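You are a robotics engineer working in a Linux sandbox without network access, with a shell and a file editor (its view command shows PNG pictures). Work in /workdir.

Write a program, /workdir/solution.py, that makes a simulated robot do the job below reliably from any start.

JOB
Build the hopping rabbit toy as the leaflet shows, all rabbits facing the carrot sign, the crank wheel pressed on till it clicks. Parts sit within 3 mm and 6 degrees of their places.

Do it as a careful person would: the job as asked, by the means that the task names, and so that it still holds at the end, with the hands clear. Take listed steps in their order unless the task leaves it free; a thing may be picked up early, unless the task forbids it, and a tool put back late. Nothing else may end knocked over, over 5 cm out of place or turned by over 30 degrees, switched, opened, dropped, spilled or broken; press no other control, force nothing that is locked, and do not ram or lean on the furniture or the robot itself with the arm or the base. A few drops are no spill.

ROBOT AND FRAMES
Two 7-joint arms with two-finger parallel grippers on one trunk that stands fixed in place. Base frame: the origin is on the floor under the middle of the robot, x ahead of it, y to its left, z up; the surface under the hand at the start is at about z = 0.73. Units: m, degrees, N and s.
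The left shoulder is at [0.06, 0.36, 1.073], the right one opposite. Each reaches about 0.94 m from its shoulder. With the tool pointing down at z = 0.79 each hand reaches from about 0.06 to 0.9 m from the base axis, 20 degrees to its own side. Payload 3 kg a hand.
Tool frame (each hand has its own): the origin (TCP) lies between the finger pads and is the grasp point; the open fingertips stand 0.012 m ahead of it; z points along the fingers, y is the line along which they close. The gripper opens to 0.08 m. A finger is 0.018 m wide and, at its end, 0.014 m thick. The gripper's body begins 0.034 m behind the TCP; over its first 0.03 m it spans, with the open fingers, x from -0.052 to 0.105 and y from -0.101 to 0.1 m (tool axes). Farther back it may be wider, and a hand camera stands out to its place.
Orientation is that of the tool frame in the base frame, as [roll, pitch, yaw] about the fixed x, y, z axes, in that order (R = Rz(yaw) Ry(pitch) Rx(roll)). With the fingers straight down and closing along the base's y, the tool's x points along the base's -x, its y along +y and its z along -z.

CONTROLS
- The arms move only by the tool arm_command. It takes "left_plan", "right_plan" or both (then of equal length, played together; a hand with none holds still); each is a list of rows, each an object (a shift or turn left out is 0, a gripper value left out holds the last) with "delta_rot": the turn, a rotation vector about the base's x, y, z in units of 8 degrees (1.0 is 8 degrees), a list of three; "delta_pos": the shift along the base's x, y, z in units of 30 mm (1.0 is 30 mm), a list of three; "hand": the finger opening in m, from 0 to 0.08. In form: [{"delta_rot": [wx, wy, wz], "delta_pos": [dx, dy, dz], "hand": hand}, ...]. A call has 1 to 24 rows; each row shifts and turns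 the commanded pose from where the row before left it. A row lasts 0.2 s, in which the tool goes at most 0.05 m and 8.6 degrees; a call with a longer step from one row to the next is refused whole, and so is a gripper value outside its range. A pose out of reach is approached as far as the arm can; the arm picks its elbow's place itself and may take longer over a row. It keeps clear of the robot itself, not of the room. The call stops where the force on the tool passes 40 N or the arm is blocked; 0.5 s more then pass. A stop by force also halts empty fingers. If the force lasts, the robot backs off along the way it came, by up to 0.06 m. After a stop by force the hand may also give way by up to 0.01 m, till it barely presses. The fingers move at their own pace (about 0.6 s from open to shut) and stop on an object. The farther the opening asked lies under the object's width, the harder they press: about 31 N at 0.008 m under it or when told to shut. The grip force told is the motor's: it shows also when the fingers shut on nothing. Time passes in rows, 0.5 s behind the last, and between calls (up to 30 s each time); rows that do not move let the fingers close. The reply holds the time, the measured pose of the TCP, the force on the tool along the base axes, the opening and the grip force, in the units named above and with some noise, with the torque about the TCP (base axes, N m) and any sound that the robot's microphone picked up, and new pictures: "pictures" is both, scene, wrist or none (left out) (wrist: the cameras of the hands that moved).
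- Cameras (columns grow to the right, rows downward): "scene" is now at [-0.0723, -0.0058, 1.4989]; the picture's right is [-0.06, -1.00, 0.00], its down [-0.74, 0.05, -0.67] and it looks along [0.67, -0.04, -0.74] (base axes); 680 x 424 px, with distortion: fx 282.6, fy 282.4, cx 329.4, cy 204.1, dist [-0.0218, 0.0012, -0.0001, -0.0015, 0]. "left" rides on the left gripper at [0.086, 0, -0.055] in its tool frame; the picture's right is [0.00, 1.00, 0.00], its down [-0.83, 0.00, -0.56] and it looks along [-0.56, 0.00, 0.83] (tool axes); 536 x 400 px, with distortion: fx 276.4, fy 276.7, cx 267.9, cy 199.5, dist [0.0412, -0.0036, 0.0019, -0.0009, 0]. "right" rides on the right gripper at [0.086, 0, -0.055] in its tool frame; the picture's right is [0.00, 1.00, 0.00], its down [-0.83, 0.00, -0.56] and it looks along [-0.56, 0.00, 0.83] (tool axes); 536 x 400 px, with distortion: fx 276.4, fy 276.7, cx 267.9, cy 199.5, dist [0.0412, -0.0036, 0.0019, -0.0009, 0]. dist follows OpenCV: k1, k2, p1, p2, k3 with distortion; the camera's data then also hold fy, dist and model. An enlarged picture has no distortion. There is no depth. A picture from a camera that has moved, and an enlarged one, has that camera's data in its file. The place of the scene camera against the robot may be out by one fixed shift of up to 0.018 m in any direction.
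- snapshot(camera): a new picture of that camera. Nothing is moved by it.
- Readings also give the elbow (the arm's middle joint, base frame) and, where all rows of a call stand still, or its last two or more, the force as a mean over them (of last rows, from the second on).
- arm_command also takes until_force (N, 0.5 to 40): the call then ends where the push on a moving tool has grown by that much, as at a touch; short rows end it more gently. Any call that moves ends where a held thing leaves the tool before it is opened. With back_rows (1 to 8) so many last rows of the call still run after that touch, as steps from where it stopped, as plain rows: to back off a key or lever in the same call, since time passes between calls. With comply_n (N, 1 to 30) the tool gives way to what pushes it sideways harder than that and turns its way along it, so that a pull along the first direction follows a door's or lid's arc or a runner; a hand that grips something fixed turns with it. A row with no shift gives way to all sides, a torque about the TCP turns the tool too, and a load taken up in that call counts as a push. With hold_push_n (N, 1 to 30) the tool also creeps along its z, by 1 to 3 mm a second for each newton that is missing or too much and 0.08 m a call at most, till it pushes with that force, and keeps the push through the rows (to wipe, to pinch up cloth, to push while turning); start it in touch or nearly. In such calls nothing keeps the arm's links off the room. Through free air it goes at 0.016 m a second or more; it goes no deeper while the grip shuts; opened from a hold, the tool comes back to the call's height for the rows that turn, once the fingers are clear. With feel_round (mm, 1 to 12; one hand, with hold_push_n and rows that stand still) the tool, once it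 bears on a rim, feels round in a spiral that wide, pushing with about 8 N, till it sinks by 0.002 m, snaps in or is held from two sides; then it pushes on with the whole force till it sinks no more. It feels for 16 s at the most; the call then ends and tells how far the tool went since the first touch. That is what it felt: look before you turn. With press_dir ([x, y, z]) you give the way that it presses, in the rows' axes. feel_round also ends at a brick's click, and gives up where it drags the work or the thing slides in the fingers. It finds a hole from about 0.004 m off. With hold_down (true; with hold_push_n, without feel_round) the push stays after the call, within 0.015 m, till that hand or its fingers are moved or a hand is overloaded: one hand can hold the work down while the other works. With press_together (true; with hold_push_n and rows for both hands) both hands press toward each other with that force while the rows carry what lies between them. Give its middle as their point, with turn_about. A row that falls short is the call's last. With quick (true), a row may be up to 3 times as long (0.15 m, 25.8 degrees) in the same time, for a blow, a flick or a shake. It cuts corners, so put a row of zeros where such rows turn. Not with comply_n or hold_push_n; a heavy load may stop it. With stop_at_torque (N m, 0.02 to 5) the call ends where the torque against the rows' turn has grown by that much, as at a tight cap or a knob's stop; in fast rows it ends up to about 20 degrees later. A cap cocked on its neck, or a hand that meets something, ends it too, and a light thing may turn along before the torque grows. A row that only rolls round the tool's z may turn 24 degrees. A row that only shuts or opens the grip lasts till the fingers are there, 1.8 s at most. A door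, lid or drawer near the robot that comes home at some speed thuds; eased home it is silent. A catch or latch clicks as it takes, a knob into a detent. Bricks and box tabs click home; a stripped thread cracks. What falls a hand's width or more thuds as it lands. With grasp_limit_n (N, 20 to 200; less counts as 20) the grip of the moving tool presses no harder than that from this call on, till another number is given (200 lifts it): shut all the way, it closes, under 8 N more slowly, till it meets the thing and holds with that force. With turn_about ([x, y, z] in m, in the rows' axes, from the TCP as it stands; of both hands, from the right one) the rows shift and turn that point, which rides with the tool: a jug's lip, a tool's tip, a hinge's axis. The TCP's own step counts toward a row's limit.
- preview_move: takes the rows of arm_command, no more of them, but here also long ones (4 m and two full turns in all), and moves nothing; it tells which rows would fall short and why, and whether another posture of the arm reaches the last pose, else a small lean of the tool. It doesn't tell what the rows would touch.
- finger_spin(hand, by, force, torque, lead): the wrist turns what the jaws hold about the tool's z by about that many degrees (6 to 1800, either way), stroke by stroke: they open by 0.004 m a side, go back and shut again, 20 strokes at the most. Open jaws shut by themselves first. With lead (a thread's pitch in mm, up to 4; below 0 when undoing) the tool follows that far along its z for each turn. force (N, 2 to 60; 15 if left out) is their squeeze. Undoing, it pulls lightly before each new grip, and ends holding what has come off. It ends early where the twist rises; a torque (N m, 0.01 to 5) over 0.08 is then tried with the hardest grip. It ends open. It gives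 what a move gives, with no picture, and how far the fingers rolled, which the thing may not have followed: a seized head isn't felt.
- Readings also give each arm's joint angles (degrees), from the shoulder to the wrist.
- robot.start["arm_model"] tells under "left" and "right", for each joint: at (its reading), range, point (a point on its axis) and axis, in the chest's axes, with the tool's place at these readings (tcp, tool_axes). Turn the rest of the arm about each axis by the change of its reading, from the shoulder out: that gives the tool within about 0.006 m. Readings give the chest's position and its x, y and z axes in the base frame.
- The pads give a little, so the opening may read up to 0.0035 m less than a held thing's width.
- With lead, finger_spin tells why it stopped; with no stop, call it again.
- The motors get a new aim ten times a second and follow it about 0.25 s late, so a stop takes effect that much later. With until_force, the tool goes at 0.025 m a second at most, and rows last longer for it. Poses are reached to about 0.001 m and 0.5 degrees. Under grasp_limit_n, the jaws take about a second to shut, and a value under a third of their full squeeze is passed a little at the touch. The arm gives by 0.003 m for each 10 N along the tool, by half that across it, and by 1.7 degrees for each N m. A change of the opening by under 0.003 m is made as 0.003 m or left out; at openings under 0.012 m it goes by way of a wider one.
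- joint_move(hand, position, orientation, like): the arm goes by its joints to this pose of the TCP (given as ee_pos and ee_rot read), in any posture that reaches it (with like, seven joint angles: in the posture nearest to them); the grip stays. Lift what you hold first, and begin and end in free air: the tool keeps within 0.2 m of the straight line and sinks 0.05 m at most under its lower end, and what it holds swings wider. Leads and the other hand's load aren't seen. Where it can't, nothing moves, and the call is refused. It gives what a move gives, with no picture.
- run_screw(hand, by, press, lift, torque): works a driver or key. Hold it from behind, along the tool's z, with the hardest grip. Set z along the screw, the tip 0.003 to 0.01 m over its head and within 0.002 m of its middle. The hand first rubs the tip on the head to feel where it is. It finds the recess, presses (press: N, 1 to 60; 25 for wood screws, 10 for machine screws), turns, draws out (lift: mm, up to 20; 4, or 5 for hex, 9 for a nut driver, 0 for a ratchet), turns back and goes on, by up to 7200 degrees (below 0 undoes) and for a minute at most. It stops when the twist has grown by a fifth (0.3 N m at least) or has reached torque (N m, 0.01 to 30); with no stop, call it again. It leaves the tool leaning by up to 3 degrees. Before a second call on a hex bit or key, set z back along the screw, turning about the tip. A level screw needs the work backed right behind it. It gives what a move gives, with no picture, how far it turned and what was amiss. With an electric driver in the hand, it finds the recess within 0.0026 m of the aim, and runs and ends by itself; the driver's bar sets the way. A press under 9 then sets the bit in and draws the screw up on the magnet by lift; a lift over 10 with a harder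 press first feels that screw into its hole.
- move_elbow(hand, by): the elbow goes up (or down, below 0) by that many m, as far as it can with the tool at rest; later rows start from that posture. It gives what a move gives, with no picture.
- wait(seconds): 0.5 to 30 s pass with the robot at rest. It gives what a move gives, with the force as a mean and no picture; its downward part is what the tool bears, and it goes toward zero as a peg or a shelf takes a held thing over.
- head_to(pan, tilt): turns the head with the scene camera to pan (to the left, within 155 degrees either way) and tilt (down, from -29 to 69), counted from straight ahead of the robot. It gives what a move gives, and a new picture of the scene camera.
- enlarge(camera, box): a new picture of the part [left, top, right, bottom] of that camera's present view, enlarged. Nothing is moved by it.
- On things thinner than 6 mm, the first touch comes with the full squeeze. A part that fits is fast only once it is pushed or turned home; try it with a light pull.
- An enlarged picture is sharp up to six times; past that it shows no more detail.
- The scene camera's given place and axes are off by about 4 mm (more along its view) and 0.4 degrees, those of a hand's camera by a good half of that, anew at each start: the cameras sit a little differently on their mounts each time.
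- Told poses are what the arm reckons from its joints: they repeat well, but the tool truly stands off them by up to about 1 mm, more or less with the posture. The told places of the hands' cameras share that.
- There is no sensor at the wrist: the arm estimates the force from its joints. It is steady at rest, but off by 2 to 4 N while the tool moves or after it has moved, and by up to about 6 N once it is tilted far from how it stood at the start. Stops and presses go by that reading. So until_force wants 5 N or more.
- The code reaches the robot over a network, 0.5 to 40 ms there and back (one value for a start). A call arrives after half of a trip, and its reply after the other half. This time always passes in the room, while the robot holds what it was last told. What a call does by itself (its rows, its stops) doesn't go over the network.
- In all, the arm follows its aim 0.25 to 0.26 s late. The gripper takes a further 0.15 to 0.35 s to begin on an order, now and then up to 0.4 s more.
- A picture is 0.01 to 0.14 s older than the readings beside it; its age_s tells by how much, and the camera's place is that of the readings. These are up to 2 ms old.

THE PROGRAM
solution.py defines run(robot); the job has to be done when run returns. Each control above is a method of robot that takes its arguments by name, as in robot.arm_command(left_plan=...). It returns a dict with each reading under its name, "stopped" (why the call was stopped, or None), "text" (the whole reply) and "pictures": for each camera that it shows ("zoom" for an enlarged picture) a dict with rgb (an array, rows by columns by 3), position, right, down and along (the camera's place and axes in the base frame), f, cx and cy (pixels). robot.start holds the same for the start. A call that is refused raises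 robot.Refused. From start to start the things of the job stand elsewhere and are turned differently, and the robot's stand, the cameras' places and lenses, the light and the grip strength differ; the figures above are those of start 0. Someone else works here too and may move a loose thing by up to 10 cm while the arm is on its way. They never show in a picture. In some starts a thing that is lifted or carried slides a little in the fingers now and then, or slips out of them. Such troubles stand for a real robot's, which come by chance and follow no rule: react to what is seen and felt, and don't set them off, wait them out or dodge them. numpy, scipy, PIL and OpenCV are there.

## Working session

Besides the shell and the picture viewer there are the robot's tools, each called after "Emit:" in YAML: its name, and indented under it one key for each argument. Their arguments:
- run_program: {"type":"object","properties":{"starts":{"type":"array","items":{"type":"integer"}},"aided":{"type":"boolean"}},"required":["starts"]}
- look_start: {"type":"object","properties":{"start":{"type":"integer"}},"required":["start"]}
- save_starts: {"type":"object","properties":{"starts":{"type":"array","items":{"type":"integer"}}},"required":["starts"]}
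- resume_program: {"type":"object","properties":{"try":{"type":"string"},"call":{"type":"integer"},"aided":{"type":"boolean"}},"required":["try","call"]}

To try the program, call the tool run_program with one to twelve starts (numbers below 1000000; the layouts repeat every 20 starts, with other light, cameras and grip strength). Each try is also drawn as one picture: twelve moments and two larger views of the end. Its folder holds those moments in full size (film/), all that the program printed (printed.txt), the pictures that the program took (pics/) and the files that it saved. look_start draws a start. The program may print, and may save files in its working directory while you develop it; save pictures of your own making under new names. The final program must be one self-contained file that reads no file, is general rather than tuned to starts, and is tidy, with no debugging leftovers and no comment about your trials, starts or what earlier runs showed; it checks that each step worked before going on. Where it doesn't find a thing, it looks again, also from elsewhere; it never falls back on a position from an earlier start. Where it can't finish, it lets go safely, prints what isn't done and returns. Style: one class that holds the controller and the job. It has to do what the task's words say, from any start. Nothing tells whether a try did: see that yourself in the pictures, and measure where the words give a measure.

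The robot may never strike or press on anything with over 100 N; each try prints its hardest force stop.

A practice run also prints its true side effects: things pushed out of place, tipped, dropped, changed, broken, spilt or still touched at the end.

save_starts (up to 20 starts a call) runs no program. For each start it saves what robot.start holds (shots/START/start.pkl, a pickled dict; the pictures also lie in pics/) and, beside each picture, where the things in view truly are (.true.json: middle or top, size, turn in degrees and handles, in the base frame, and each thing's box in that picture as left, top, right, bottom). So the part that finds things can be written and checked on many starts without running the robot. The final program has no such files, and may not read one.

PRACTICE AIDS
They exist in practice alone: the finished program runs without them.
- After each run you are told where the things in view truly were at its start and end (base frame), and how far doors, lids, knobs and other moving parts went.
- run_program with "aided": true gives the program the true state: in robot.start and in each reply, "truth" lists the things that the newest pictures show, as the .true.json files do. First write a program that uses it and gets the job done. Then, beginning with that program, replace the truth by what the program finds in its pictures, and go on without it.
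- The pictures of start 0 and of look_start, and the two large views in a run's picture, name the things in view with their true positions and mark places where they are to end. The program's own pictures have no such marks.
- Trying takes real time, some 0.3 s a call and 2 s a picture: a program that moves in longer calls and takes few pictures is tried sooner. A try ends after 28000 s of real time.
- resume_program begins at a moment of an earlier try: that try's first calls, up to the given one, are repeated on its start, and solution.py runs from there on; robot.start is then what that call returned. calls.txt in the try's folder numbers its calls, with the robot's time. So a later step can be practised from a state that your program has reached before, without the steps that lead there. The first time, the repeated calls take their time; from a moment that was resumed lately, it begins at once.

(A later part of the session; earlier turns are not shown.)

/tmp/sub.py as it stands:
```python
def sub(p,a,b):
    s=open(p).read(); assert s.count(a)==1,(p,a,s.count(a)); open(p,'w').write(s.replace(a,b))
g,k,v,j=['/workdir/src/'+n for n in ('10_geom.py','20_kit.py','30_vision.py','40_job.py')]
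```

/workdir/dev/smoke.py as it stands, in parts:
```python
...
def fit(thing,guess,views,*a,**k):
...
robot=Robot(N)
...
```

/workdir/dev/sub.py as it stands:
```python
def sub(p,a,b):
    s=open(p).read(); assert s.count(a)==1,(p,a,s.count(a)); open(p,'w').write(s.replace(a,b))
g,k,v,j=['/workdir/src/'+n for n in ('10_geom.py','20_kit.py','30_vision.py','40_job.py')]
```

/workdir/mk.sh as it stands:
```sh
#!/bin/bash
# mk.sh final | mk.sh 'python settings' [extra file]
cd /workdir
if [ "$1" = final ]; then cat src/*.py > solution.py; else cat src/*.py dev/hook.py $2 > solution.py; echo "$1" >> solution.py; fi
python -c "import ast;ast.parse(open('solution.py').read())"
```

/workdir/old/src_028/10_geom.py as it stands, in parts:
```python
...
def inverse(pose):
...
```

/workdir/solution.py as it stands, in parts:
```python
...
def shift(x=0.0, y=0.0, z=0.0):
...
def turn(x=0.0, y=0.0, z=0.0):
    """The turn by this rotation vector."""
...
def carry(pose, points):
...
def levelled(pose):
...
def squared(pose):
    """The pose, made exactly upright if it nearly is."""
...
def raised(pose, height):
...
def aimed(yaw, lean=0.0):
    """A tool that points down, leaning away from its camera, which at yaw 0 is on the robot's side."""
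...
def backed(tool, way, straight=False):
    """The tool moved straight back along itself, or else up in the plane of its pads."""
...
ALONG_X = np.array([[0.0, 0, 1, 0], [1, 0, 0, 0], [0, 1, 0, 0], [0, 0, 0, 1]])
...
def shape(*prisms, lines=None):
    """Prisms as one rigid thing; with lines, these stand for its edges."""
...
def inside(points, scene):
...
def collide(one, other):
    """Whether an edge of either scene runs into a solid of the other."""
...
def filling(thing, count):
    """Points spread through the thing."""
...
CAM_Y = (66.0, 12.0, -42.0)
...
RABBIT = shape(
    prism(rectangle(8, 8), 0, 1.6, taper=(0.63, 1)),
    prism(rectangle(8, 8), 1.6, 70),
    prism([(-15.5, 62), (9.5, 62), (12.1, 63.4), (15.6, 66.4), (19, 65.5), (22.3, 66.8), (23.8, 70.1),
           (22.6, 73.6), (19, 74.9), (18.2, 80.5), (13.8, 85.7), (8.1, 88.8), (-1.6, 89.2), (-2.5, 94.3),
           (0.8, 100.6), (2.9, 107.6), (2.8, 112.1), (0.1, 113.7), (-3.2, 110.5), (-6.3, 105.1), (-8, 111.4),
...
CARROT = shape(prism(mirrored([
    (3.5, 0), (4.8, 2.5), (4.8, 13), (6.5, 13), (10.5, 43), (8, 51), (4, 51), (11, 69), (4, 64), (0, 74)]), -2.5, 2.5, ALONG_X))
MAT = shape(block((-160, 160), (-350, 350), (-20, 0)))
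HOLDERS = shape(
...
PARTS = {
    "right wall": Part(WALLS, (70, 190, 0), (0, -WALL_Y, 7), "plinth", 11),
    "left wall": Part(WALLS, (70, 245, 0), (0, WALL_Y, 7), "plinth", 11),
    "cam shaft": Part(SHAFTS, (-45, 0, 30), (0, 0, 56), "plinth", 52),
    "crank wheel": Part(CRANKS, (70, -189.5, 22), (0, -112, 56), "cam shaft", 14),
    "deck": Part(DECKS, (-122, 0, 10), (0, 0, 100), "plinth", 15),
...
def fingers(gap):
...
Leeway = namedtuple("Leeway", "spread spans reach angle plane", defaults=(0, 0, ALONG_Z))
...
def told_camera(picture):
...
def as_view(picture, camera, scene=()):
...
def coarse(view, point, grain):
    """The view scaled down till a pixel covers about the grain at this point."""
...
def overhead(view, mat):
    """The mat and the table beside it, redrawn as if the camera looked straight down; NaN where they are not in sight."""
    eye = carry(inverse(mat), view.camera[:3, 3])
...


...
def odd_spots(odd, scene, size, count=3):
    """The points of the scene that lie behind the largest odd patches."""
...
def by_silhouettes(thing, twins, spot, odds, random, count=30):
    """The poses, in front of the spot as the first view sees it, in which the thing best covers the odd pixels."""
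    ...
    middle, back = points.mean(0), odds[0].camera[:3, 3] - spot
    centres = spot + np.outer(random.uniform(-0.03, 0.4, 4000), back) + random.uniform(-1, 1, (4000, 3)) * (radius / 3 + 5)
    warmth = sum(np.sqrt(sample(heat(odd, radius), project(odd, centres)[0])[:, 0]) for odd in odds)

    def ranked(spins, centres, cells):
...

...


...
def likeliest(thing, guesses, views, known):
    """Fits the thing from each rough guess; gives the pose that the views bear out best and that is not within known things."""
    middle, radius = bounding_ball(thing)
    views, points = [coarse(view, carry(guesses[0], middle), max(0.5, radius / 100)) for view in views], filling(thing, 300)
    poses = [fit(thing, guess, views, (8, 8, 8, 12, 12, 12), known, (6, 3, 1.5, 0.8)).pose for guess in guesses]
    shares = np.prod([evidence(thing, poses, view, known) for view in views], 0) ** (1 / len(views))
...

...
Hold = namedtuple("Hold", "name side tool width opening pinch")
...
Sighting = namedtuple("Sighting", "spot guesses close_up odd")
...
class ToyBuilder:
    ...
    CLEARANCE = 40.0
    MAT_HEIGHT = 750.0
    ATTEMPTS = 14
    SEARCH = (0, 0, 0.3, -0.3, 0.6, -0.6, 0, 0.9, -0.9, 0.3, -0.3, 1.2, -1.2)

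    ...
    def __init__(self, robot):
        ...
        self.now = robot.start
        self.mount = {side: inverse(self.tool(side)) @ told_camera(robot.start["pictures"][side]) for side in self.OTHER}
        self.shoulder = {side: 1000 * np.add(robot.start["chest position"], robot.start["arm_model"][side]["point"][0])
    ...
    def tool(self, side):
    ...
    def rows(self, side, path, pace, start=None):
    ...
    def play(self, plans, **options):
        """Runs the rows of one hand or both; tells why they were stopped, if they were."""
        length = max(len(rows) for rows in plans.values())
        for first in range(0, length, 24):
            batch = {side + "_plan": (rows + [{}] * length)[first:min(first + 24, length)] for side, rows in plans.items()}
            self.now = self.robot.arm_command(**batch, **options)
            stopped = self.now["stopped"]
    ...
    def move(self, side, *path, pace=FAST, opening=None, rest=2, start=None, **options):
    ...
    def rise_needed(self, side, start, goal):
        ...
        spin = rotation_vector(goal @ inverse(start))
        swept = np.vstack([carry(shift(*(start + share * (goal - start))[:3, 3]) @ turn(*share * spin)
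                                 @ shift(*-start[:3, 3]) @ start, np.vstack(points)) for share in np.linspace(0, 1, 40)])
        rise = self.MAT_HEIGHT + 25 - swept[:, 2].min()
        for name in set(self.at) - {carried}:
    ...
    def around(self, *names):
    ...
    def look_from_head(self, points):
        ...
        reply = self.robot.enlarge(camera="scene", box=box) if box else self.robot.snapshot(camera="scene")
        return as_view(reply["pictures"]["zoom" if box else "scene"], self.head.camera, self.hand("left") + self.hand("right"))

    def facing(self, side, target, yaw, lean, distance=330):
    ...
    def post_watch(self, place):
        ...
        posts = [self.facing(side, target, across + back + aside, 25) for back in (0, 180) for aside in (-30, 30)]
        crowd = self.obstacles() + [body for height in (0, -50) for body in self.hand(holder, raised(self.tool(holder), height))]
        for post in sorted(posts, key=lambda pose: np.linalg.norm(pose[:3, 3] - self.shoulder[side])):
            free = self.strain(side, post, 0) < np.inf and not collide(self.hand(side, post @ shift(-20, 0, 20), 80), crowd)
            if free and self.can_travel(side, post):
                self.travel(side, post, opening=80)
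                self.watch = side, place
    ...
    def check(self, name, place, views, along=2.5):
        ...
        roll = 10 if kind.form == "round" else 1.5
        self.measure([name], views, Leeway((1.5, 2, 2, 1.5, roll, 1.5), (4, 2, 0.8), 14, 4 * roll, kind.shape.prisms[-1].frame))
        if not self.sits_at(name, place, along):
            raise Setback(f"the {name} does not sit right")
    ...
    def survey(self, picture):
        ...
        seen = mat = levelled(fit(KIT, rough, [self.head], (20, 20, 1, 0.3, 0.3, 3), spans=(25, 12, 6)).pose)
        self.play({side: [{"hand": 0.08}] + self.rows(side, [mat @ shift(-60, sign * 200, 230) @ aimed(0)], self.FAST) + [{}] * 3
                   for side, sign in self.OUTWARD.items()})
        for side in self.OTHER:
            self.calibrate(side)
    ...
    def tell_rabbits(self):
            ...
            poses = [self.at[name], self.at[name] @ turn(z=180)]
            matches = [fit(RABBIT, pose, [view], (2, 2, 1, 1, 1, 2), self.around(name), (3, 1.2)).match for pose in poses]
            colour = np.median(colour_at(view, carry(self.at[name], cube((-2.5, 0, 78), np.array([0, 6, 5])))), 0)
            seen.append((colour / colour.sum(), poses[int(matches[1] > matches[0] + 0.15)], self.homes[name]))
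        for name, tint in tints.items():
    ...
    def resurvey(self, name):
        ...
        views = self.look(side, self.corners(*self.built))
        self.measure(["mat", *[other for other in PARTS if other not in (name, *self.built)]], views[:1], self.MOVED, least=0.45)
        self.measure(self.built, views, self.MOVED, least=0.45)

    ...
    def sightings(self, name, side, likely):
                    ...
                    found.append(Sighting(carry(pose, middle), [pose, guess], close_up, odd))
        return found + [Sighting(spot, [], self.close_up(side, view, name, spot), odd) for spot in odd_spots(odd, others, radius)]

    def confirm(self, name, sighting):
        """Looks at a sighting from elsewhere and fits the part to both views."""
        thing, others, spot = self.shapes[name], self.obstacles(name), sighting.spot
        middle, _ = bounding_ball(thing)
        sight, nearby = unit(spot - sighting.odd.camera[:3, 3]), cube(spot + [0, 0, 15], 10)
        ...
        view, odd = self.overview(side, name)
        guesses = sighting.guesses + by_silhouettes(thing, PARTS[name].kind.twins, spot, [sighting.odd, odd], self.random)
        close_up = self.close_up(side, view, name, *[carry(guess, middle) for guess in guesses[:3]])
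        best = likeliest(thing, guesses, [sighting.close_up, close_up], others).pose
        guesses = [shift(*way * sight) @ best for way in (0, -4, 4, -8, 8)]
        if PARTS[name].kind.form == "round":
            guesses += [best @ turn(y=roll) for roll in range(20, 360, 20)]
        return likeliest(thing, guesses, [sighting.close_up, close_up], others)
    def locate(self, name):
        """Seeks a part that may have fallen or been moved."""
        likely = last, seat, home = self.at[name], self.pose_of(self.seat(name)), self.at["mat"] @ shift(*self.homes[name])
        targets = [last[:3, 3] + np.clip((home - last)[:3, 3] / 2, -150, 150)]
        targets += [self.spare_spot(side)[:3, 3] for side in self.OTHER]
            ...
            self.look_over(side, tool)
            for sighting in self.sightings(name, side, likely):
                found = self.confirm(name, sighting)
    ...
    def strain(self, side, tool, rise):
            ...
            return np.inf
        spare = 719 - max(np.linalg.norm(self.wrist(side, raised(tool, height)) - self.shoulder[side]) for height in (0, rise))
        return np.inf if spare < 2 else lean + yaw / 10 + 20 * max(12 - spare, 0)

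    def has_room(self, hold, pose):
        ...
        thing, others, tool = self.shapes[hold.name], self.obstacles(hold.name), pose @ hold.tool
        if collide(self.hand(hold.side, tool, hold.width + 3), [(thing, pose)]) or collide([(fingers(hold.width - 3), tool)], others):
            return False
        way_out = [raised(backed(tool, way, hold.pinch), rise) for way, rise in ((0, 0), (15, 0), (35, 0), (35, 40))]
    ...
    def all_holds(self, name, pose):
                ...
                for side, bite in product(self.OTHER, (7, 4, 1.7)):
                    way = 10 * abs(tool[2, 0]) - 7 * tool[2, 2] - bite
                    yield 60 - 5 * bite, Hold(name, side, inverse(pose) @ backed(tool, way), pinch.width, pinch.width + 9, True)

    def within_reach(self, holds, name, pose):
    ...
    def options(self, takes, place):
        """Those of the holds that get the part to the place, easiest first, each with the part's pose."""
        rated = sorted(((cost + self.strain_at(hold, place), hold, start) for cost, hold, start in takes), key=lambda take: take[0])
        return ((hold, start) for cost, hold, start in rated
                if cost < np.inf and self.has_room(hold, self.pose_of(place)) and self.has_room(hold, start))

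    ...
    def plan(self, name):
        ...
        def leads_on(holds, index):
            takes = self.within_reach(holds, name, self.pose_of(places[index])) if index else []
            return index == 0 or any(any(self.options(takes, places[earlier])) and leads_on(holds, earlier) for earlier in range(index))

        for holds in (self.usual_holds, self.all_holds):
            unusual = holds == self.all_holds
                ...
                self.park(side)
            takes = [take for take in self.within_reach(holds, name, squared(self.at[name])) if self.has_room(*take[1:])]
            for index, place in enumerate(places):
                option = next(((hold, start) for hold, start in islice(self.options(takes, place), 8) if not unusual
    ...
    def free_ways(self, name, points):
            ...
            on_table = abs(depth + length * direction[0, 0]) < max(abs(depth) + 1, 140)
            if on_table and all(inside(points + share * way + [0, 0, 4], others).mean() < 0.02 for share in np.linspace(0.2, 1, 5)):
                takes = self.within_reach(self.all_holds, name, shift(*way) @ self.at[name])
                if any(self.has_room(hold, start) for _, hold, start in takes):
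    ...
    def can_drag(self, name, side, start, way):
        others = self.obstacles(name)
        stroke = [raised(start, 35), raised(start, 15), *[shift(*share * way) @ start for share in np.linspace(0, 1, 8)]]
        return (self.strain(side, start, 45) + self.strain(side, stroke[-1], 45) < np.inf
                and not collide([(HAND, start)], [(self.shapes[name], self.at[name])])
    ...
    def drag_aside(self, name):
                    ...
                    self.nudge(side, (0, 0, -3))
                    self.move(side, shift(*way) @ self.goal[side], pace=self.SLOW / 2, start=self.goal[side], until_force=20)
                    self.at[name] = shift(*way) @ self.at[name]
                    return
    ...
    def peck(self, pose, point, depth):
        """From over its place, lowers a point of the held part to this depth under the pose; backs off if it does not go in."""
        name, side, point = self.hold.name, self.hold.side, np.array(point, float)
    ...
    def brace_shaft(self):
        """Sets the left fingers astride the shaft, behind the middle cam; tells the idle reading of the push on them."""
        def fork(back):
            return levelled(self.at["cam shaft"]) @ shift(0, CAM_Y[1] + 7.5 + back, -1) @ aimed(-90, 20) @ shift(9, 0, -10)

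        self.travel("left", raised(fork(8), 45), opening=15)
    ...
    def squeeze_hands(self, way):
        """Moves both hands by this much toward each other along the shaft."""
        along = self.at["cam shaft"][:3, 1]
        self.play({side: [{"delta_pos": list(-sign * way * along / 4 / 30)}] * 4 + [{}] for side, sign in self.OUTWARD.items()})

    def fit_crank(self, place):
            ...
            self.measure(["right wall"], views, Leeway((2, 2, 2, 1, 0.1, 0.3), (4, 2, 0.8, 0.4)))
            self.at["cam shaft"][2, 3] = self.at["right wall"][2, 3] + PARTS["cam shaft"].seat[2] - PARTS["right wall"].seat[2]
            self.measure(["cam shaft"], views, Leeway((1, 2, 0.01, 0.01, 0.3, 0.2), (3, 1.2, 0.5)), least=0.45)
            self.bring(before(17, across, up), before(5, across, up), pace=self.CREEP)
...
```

```bash
cd /workdir && cat > /tmp/ed.py <<'E'
exec(open('dev/sub.py').read())
sub(k,'''    (3.5, 0), (4.8, 2.5), (4.8, 13), (6.5, 13), (10.5, 43), (8, 51), (4, 51), (11, 69), (4, 64), (0, 74)]), -2.5, 2.5, ALONG_X))''',
'''    (3.5, 0), (4.8, 2.5), (4.8, 13), (6.5, 13), (10.5, 43), (8, 51), (4, 51), (11, 69), (4, 64),
    (0, 74)]), -2.5, 2.5, ALONG_X))''')
sub(v,'"""The mat and the table beside it, redrawn as if the camera looked straight down; NaN where they are not in sight."""','"""The mat and the table, redrawn as if the camera looked straight down; NaN where they are not in sight."""')
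sub(v,'''    centres = spot + np.outer(random.uniform(-0.03, 0.4, 4000), back) + random.uniform(-1, 1, (4000, 3)) * (radius / 3 + 5)
''','''    centres = spot + np.outer(random.uniform(-0.03, 0.4, 4000), back)
    centres += random.uniform(-1, 1, (4000, 3)) * (radius / 3 + 5)
''')
sub(v,'"""Fits the thing from each rough guess; gives the pose that the views bear out best and that is not within known things."""','"""Fits the thing from each rough guess; gives the pose, clear of known things, that the views bear out best."""')
sub(v,'''    views, points = [coarse(view, carry(guesses[0], middle), max(0.5, radius / 100)) for view in views], filling(thing, 300)
''','''    points = filling(thing, 300)
    views = [coarse(view, carry(guesses[0], middle), max(0.5, radius / 100)) for view in views]
''')
sub(j,'''        self.mount = {side: inverse(self.tool(side)) @ told_camera(robot.start["pictures"][side]) for side in self.OTHER}''','''        self.mount = {side: inverse(self.tool(side)) @ told_camera(self.now["pictures"][side]) for side in self.OTHER}''')
sub(j,'''        for first in range(0, length, 24):
            batch = {side + "_plan": (rows + [{}] * length)[first:min(first + 24, length)] for side, rows in plans.items()}
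''','''        padded = {side + "_plan": rows + [{}] * (length - len(rows)) for side, rows in plans.items()}
        for first in range(0, length, 24):
            batch = {plan: rows[first:first + 24] for plan, rows in padded.items()}
''')
sub(j,'''        swept = np.vstack([carry(shift(*(start + share * (goal - start))[:3, 3]) @ turn(*share * spin)
                                 @ shift(*-start[:3, 3]) @ start, np.vstack(points)) for share in np.linspace(0, 1, 40)])
''','''        poses = [shift(*(start + share * (goal - start))[:3, 3]) @ turn(*share * spin) @ shift(*-start[:3, 3]) @ start
                 for share in np.linspace(0, 1, 40)]
        swept = np.vstack([carry(pose, np.vstack(points)) for pose in poses])
''')
sub(j,'''        return as_view(reply["pictures"]["zoom" if box else "scene"], self.head.camera, self.hand("left") + self.hand("right"))
''','''        picture = reply["pictures"]["zoom" if box else "scene"]
        return as_view(picture, self.head.camera, self.hand("left") + self.hand("right"))
''')
sub(j,'''        crowd = self.obstacles() + [body for height in (0, -50) for body in self.hand(holder, raised(self.tool(holder), height))]
''','''        crowd = self.obstacles() + self.hand(holder) + self.hand(holder, raised(self.tool(holder), -50))
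''')
sub(j,'''            free = self.strain(side, post, 0) < np.inf and not collide(self.hand(side, post @ shift(-20, 0, 20), 80), crowd)
            if free and self.can_travel(side, post):
''','''            free = not collide(self.hand(side, post @ shift(-20, 0, 20), 80), crowd)
            if free and self.strain(side, post, 0) < np.inf and self.can_travel(side, post):
''')
sub(j,'''        self.measure([name], views, Leeway((1.5, 2, 2, 1.5, roll, 1.5), (4, 2, 0.8), 14, 4 * roll, kind.shape.prisms[-1].frame))
''','''        leeway = Leeway((1.5, 2, 2, 1.5, roll, 1.5), (4, 2, 0.8), 14, 4 * roll, kind.shape.prisms[-1].frame)
        self.measure([name], views, leeway)
''')
sub(j,'''        self.play({side: [{"hand": 0.08}] + self.rows(side, [mat @ shift(-60, sign * 200, 230) @ aimed(0)], self.FAST) + [{}] * 3
                   for side, sign in self.OUTWARD.items()})
''','''        posts = {side: mat @ shift(-60, sign * 200, 230) @ aimed(0) for side, sign in self.OUTWARD.items()}
        self.play({side: [{"hand": 0.08}, *self.rows(side, [posts[side]], self.FAST), {}, {}, {}] for side in posts})
''')
sub(j,'''            matches = [fit(RABBIT, pose, [view], (2, 2, 1, 1, 1, 2), self.around(name), (3, 1.2)).match for pose in poses]
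''','''            ahead, back = (fit(RABBIT, pose, [view], (2, 2, 1, 1, 1, 2), self.around(name), (3, 1.2)) for pose in poses)
''')
sub(j,'poses[int(matches[1] > matches[0] + 0.15)]','poses[int(back.match > ahead.match + 0.15)]')
sub(j,'''        self.measure(["mat", *[other for other in PARTS if other not in (name, *self.built)]], views[:1], self.MOVED, least=0.45)
''','''        waiting = [other for other in PARTS if other not in (name, *self.built)]
        self.measure(["mat", *waiting], views[:1], self.MOVED, least=0.45)
''')
sub(j,'''        return found + [Sighting(spot, [], self.close_up(side, view, name, spot), odd) for spot in odd_spots(odd, others, radius)]
''','''        for spot in odd_spots(odd, others, radius):
            found.append(Sighting(spot, [], self.close_up(side, view, name, spot), odd))
        return found
''')
sub(j,'''        guesses = sighting.guesses + by_silhouettes(thing, PARTS[name].kind.twins, spot, [sighting.odd, odd], self.random)
''','''        guesses = sighting.guesses + by_silhouettes(thing, kind.twins, spot, [sighting.odd, odd], self.random)
''')
sub(j,'''        thing, others, spot = self.shapes[name], self.obstacles(name), sighting.spot
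''','''        kind, thing, others, spot = PARTS[name].kind, self.shapes[name], self.obstacles(name), sighting.spot
''')
sub(j,'''        if PARTS[name].kind.form == "round":
            guesses +=''','''        if kind.form == "round":
            guesses +=''')
sub(j,'''        likely = last, seat, home = self.at[name], self.pose_of(self.seat(name)), self.at["mat"] @ shift(*self.homes[name])
''','''        last, seat, home = self.at[name], self.pose_of(self.seat(name)), self.at["mat"] @ shift(*self.homes[name])
''')
sub(j,'in self.sightings(name, side, likely):','in self.sightings(name, side, (last, seat, home)):')
sub(j,'''        spare = 719 - max(np.linalg.norm(self.wrist(side, raised(tool, height)) - self.shoulder[side]) for height in (0, rise))
''','''        wrists = [self.wrist(side, raised(tool, height)) for height in (0, rise)]
        spare = self.ARM_LENGTH - np.linalg.norm(wrists - self.shoulder[side], axis=1).max()
''')
sub(j,'''    MAT_HEIGHT = 750.0
''','''    MAT_HEIGHT = 750.0
    ARM_LENGTH = 719.0
''')
sub(j,'''        if collide(self.hand(hold.side, tool, hold.width + 3), [(thing, pose)]) or collide([(fingers(hold.width - 3), tool)], others):
''','''        if (collide(self.hand(hold.side, tool, hold.width + 3), [(thing, pose)])
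                or collide([(fingers(hold.width - 3), tool)], others)):
''')
sub(j,'''                    way = 10 * abs(tool[2, 0]) - 7 * tool[2, 2] - bite
                    yield 60 - 5 * bite, Hold(name, side, inverse(pose) @ backed(tool, way), pinch.width, pinch.width + 9, True)
''','''                    grasp = backed(tool, 10 * abs(tool[2, 0]) - 7 * tool[2, 2] - bite)
                    yield 60 - 5 * bite, Hold(name, side, inverse(pose) @ grasp, pinch.width, pinch.width + 9, True)
''')
sub(j,'''        rated = sorted(((cost + self.strain_at(hold, place), hold, start) for cost, hold, start in takes), key=lambda take: take[0])
        return ((hold, start) for cost, hold, start in rated
''','''        rated = [(cost + self.strain_at(hold, place), hold, start) for cost, hold, start in takes]
        return ((hold, start) for cost, hold, start in sorted(rated, key=lambda take: take[0])
''')
sub(j,'''            return index == 0 or any(any(self.options(takes, places[earlier])) and leads_on(holds, earlier) for earlier in range(index))
''','''            return index == 0 or any(any(self.options(takes, places[earlier])) and leads_on(holds, earlier)
                                     for earlier in range(index))
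''')
sub(j,'''            takes = [take for take in self.within_reach(holds, name, squared(self.at[name])) if self.has_room(*take[1:])]
''','''            takes = self.within_reach(holds, name, squared(self.at[name]))
            takes = [(cost, hold, start) for cost, hold, start in takes if self.has_room(hold, start)]
''')
sub(j,'''            if on_table and all(inside(points + share * way + [0, 0, 4], others).mean() < 0.02 for share in np.linspace(0.2, 1, 5)):
''','''            passing = (points + share * way + [0, 0, 4] for share in np.linspace(0.2, 1, 5))
            if on_table and all(inside(each, others).mean() < 0.02 for each in passing):
''')
sub(j,'''        stroke = [raised(start, 35), raised(start, 15), *[shift(*share * way) @ start for share in np.linspace(0, 1, 8)]]
''','''        stroke = [raised(start, 35), raised(start, 15)] + [shift(*way * index / 7) @ start for index in range(8)]
''')
sub(j,'''                    self.move(side, shift(*way) @ self.goal[side], pace=self.SLOW / 2, start=self.goal[side], until_force=20)
''','''                    pressing = self.goal[side]
                    self.move(side, shift(*way) @ pressing, pace=self.SLOW / 2, start=pressing, until_force=20)
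''')
sub(j,'"""From over its place, lowers a point of the held part to this depth under the pose; backs off if it does not go in."""','"""Lowers a point of the held part to this depth under the pose; backs off if it does not go in."""')
sub(j,'"""Sets the left fingers astride the shaft, behind the middle cam; tells the idle reading of the push on them."""','"""Sets the left fingers astride the shaft, behind the middle cam; tells the push on them while idle."""')
sub(j,'''            return levelled(self.at["cam shaft"]) @ shift(0, CAM_Y[1] + 7.5 + back, -1) @ aimed(-90, 20) @ shift(9, 0, -10)
''','''            tips = levelled(self.at["cam shaft"]) @ shift(0, CAM_Y[1] + 7.5 + back, -1)
            return tips @ aimed(-90, 20) @ shift(9, 0, -10)
''')
sub(j,'''        along = self.at["cam shaft"][:3, 1]
        self.play({side: [{"delta_pos": list(-sign * way * along / 4 / 30)}] * 4 + [{}] for side, sign in self.OUTWARD.items()})
''','''        row = way * self.at["cam shaft"][:3, 1] / 4 / 30
        self.play({side: [{"delta_pos": list(-sign * row)}] * 4 + [{}] for side, sign in self.OUTWARD.items()})
''')
sub(j,'''            self.at["cam shaft"][2, 3] = self.at["right wall"][2, 3] + PARTS["cam shaft"].seat[2] - PARTS["right wall"].seat[2]
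''','''            bearing = PARTS["cam shaft"].seat[2] - PARTS["right wall"].seat[2]
            self.at["cam shaft"][2, 3] = self.at["right wall"][2, 3] + bearing
''')
E
python /tmp/ed.py; ./mk.sh final; awk 'length>120{print NR": "length": "$0}' solution.py; wc -l solution.py; ./mk.sh ""; timeout 200 python dev/smoke.py 12 q | tail -3; timeout 200 python dev/p3.py | tail -14
```

```text
1771 solution.py
The toy is built.
built 13 calls 420 clock 387.70000000000005
l w22 15/-0>15/-90 VIA mat [-40. 490.  -9.] 6.607816934585571
r w12 30/90>60/90 1.8764710426330566
0 l0/0>0/0 1.00/0.93 | l0/0>0/0 1.00/0.93 | l0/-90>0/-90 1.00/0.82 | r15/-90>15/-90 1.00/0.31 | l0/-90>0/-90 1.00/0.90 | r0/0>0/0 0.86/0.79 | r0/0>0/0 0.86/0.79 | r0/0>0/0 0.86/0.79 | l15/-90>15/-90 0.90/0.90 | l15/-90>15/-90 0.90/0.90 | l15/-90>15/-90 0.90/0.90 | r30/90>30/90 1.00/0.79
1 l0/0>0/0 1.00/0.93 | l0/0>0/0 1.00/0.93 | l0/-90>0/-90 1.00/0.82 | r15/-90>15/-90 1.00/0.31 | l0/-90>0/-90 1.00/0.90 | r0/0>0/0 0.86/0.79 | r0/0>0/0 0.86/0.79 | r0/0>0/0 0.86/0.79 | l15/-90>15/-90 0.90/0.90 | l15/-90>15/-90 0.90/0.90 | l15/-90>15/-90 0.90/0.90 | r30/90>30/90 1.00/0.79
2 l0/0>0/0 1.00/0.93 | l0/0>0/0 1.00/0.93 | l0/-90>0/-90 1.00/0.82 | r15/-90>15/-90 1.00/0.31 | l0/-90>0/-90 1.00/0.90 | r0/0>0/0 0.86/0.79 | r0/0>0/0 0.86/0.79 | r0/0>0/0 0.86/0.79 | l15/-90>15/-90 0.90/0.90 | l15/-90>15/-90 0.90/0.90 | l15/-90>15/-90 0.90/0.90 | r30/90>30/90 1.00/0.79
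3 l0/0>0/0 1.00/0.93 | l0/0>0/0 1.00/0.93 | l0/-90>0/-90 1.00/0.82 | r15/-90>15/-90 1.00/0.31 | l0/-90>0/-90 1.00/0.90 | r0/0>0/0 0.86/0.79 | r0/0>0/0 0.86/0.79 | r0/0>0/0 0.86/0.79 | l15/-90>15/-90 0.90/0.90 | l15/-90>15/-90 0.90/0.90 | l15/-90>15/-90 0.90/0.90 | r30/90>30/90 1.00/0.79
4 l0/0>0/0 1.00/0.93 | l0/0>0/0 1.00/0.93 | l0/-90>0/-90 1.00/0.82 | r15/-90>15/-90 1.00/0.31 | l0/-90>0/-90 1.00/0.90 | r0/0>0/0 0.86/0.79 | r0/0>0/0 0.86/0.79 | r0/0>0/0 0.86/0.79 | l15/-90>15/-90 0.90/0.90 | l15/-90>15/-90 0.90/0.90 | l15/-90>15/-90 0.90/0.90 | r30/90>30/90 1.00/0.79
5 l0/0>0/0 1.00/0.93 | l0/0>0/0 1.00/0.93 | l0/-90>0/-90 1.00/0.82 | r15/-90>15/-90 1.00/0.31 | l0/-90>0/-90 1.00/0.90 | r0/0>0/0 0.86/0.79 | r0/0>0/0 0.86/0.79 | r0/0>0/0 0.86/0.79 | l15/-90>15/-90 0.90/0.90 | l15/-90>15/-90 0.90/0.90 | l15/-90>15/-90 0.90/0.90 | r30/90>30/90 1.00/0.79
6 l0/0>0/0 1.00/0.93 | l0/0>0/0 1.00/0.93 | l0/-90>0/-90 1.00/0.81 | r15/-90>15/-90 1.00/0.31 | l0/-90>0/-90 1.00/0.90 | l0/0>0/0 0.86/0.79 | r0/0>0/0 0.86/0.79 | r0/0>0/0 0.86/0.79 | l15/-90>15/-90 0.90/0.90 | l15/-90>15/-90 0.90/0.90 | l15/-90>15/-90 0.90/0.90 | r30/90>30/90 1.00/0.79
11 l5/0>5/0 1.00/0.93 | l0/0>0/0 1.00/0.93 | l0/-90>0/-90 1.00/0.83 | r15/-90>15/-90 1.00/0.31 | l0/-90>0/-90 1.00/0.90 | l0/0>0/0 0.86/0.79 | r15/0>15/0 0.86/0.71 | r5/0>5/0 0.86/0.79 | l15/-90>15/-90 0.90/0.90 | l15/-90>15/-90 0.90/0.90 | l15/-90>15/-90 0.90/0.90 | r30/90>30/90 1.00/0.79
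12 l0/0>0/0V 1.00/0.93 | l0/0>0/0 1.00/0.93 | r0/90>0/90 0.98/0.76 | r15/-90>15/-90 1.00/0.31 | r0/90>0/90 1.00/0.90 | r5/0>5/0 0.86/0.79 | r0/0>0/0 0.86/0.79 | r0/0>0/0 0.86/0.79 | l40/-90>40/-90 0.90/0.90 | l25/-90>25/-90 0.90/0.90 | l15/-90>15/-90 0.90/0.90 | r30/90>30/90 1.00/0.79
13 l0/0>0/0 1.00/0.93 | l0/0>0/0 1.00/0.93 | l0/-90>0/-90 1.00/0.82 | r15/-90>15/-90 1.00/0.31 | l0/-90>0/-90 1.00/0.90 | r0/0>0/0 0.86/0.79 | r0/0>0/0 0.86/0.79 | r0/0>0/0 0.86/0.79 | l15/-90>15/-90 0.90/0.90 | l15/-90>15/-90 0.90/0.90 | l15/-90>15/-90 0.90/0.90 | r30/90>30/90 1.00/0.79
19 l0/0>0/0 1.00/0.93 | l0/0>0/0 1.00/0.93 | l0/-90>0/-90 1.00/0.82 | r15/-90>15/-90 1.00/0.31 | l0/-90>0/-90 1.00/0.90 | r0/0>0/0 0.86/0.79 | r0/0>0/0 0.86/0.79 | r0/0>0/0 0.86/0.79 | l15/-90>15/-90 0.90/0.90 | l15/-90>15/-90 0.90/0.90 | l15/-90>15/-90 0.90/0.90 | r30/90>30/90 1.00/0.79
```

```bash
cd /workdir && ./mk.sh final && cp -r src old/src_054 && grep -c truth solution.py
```

```text
0
```

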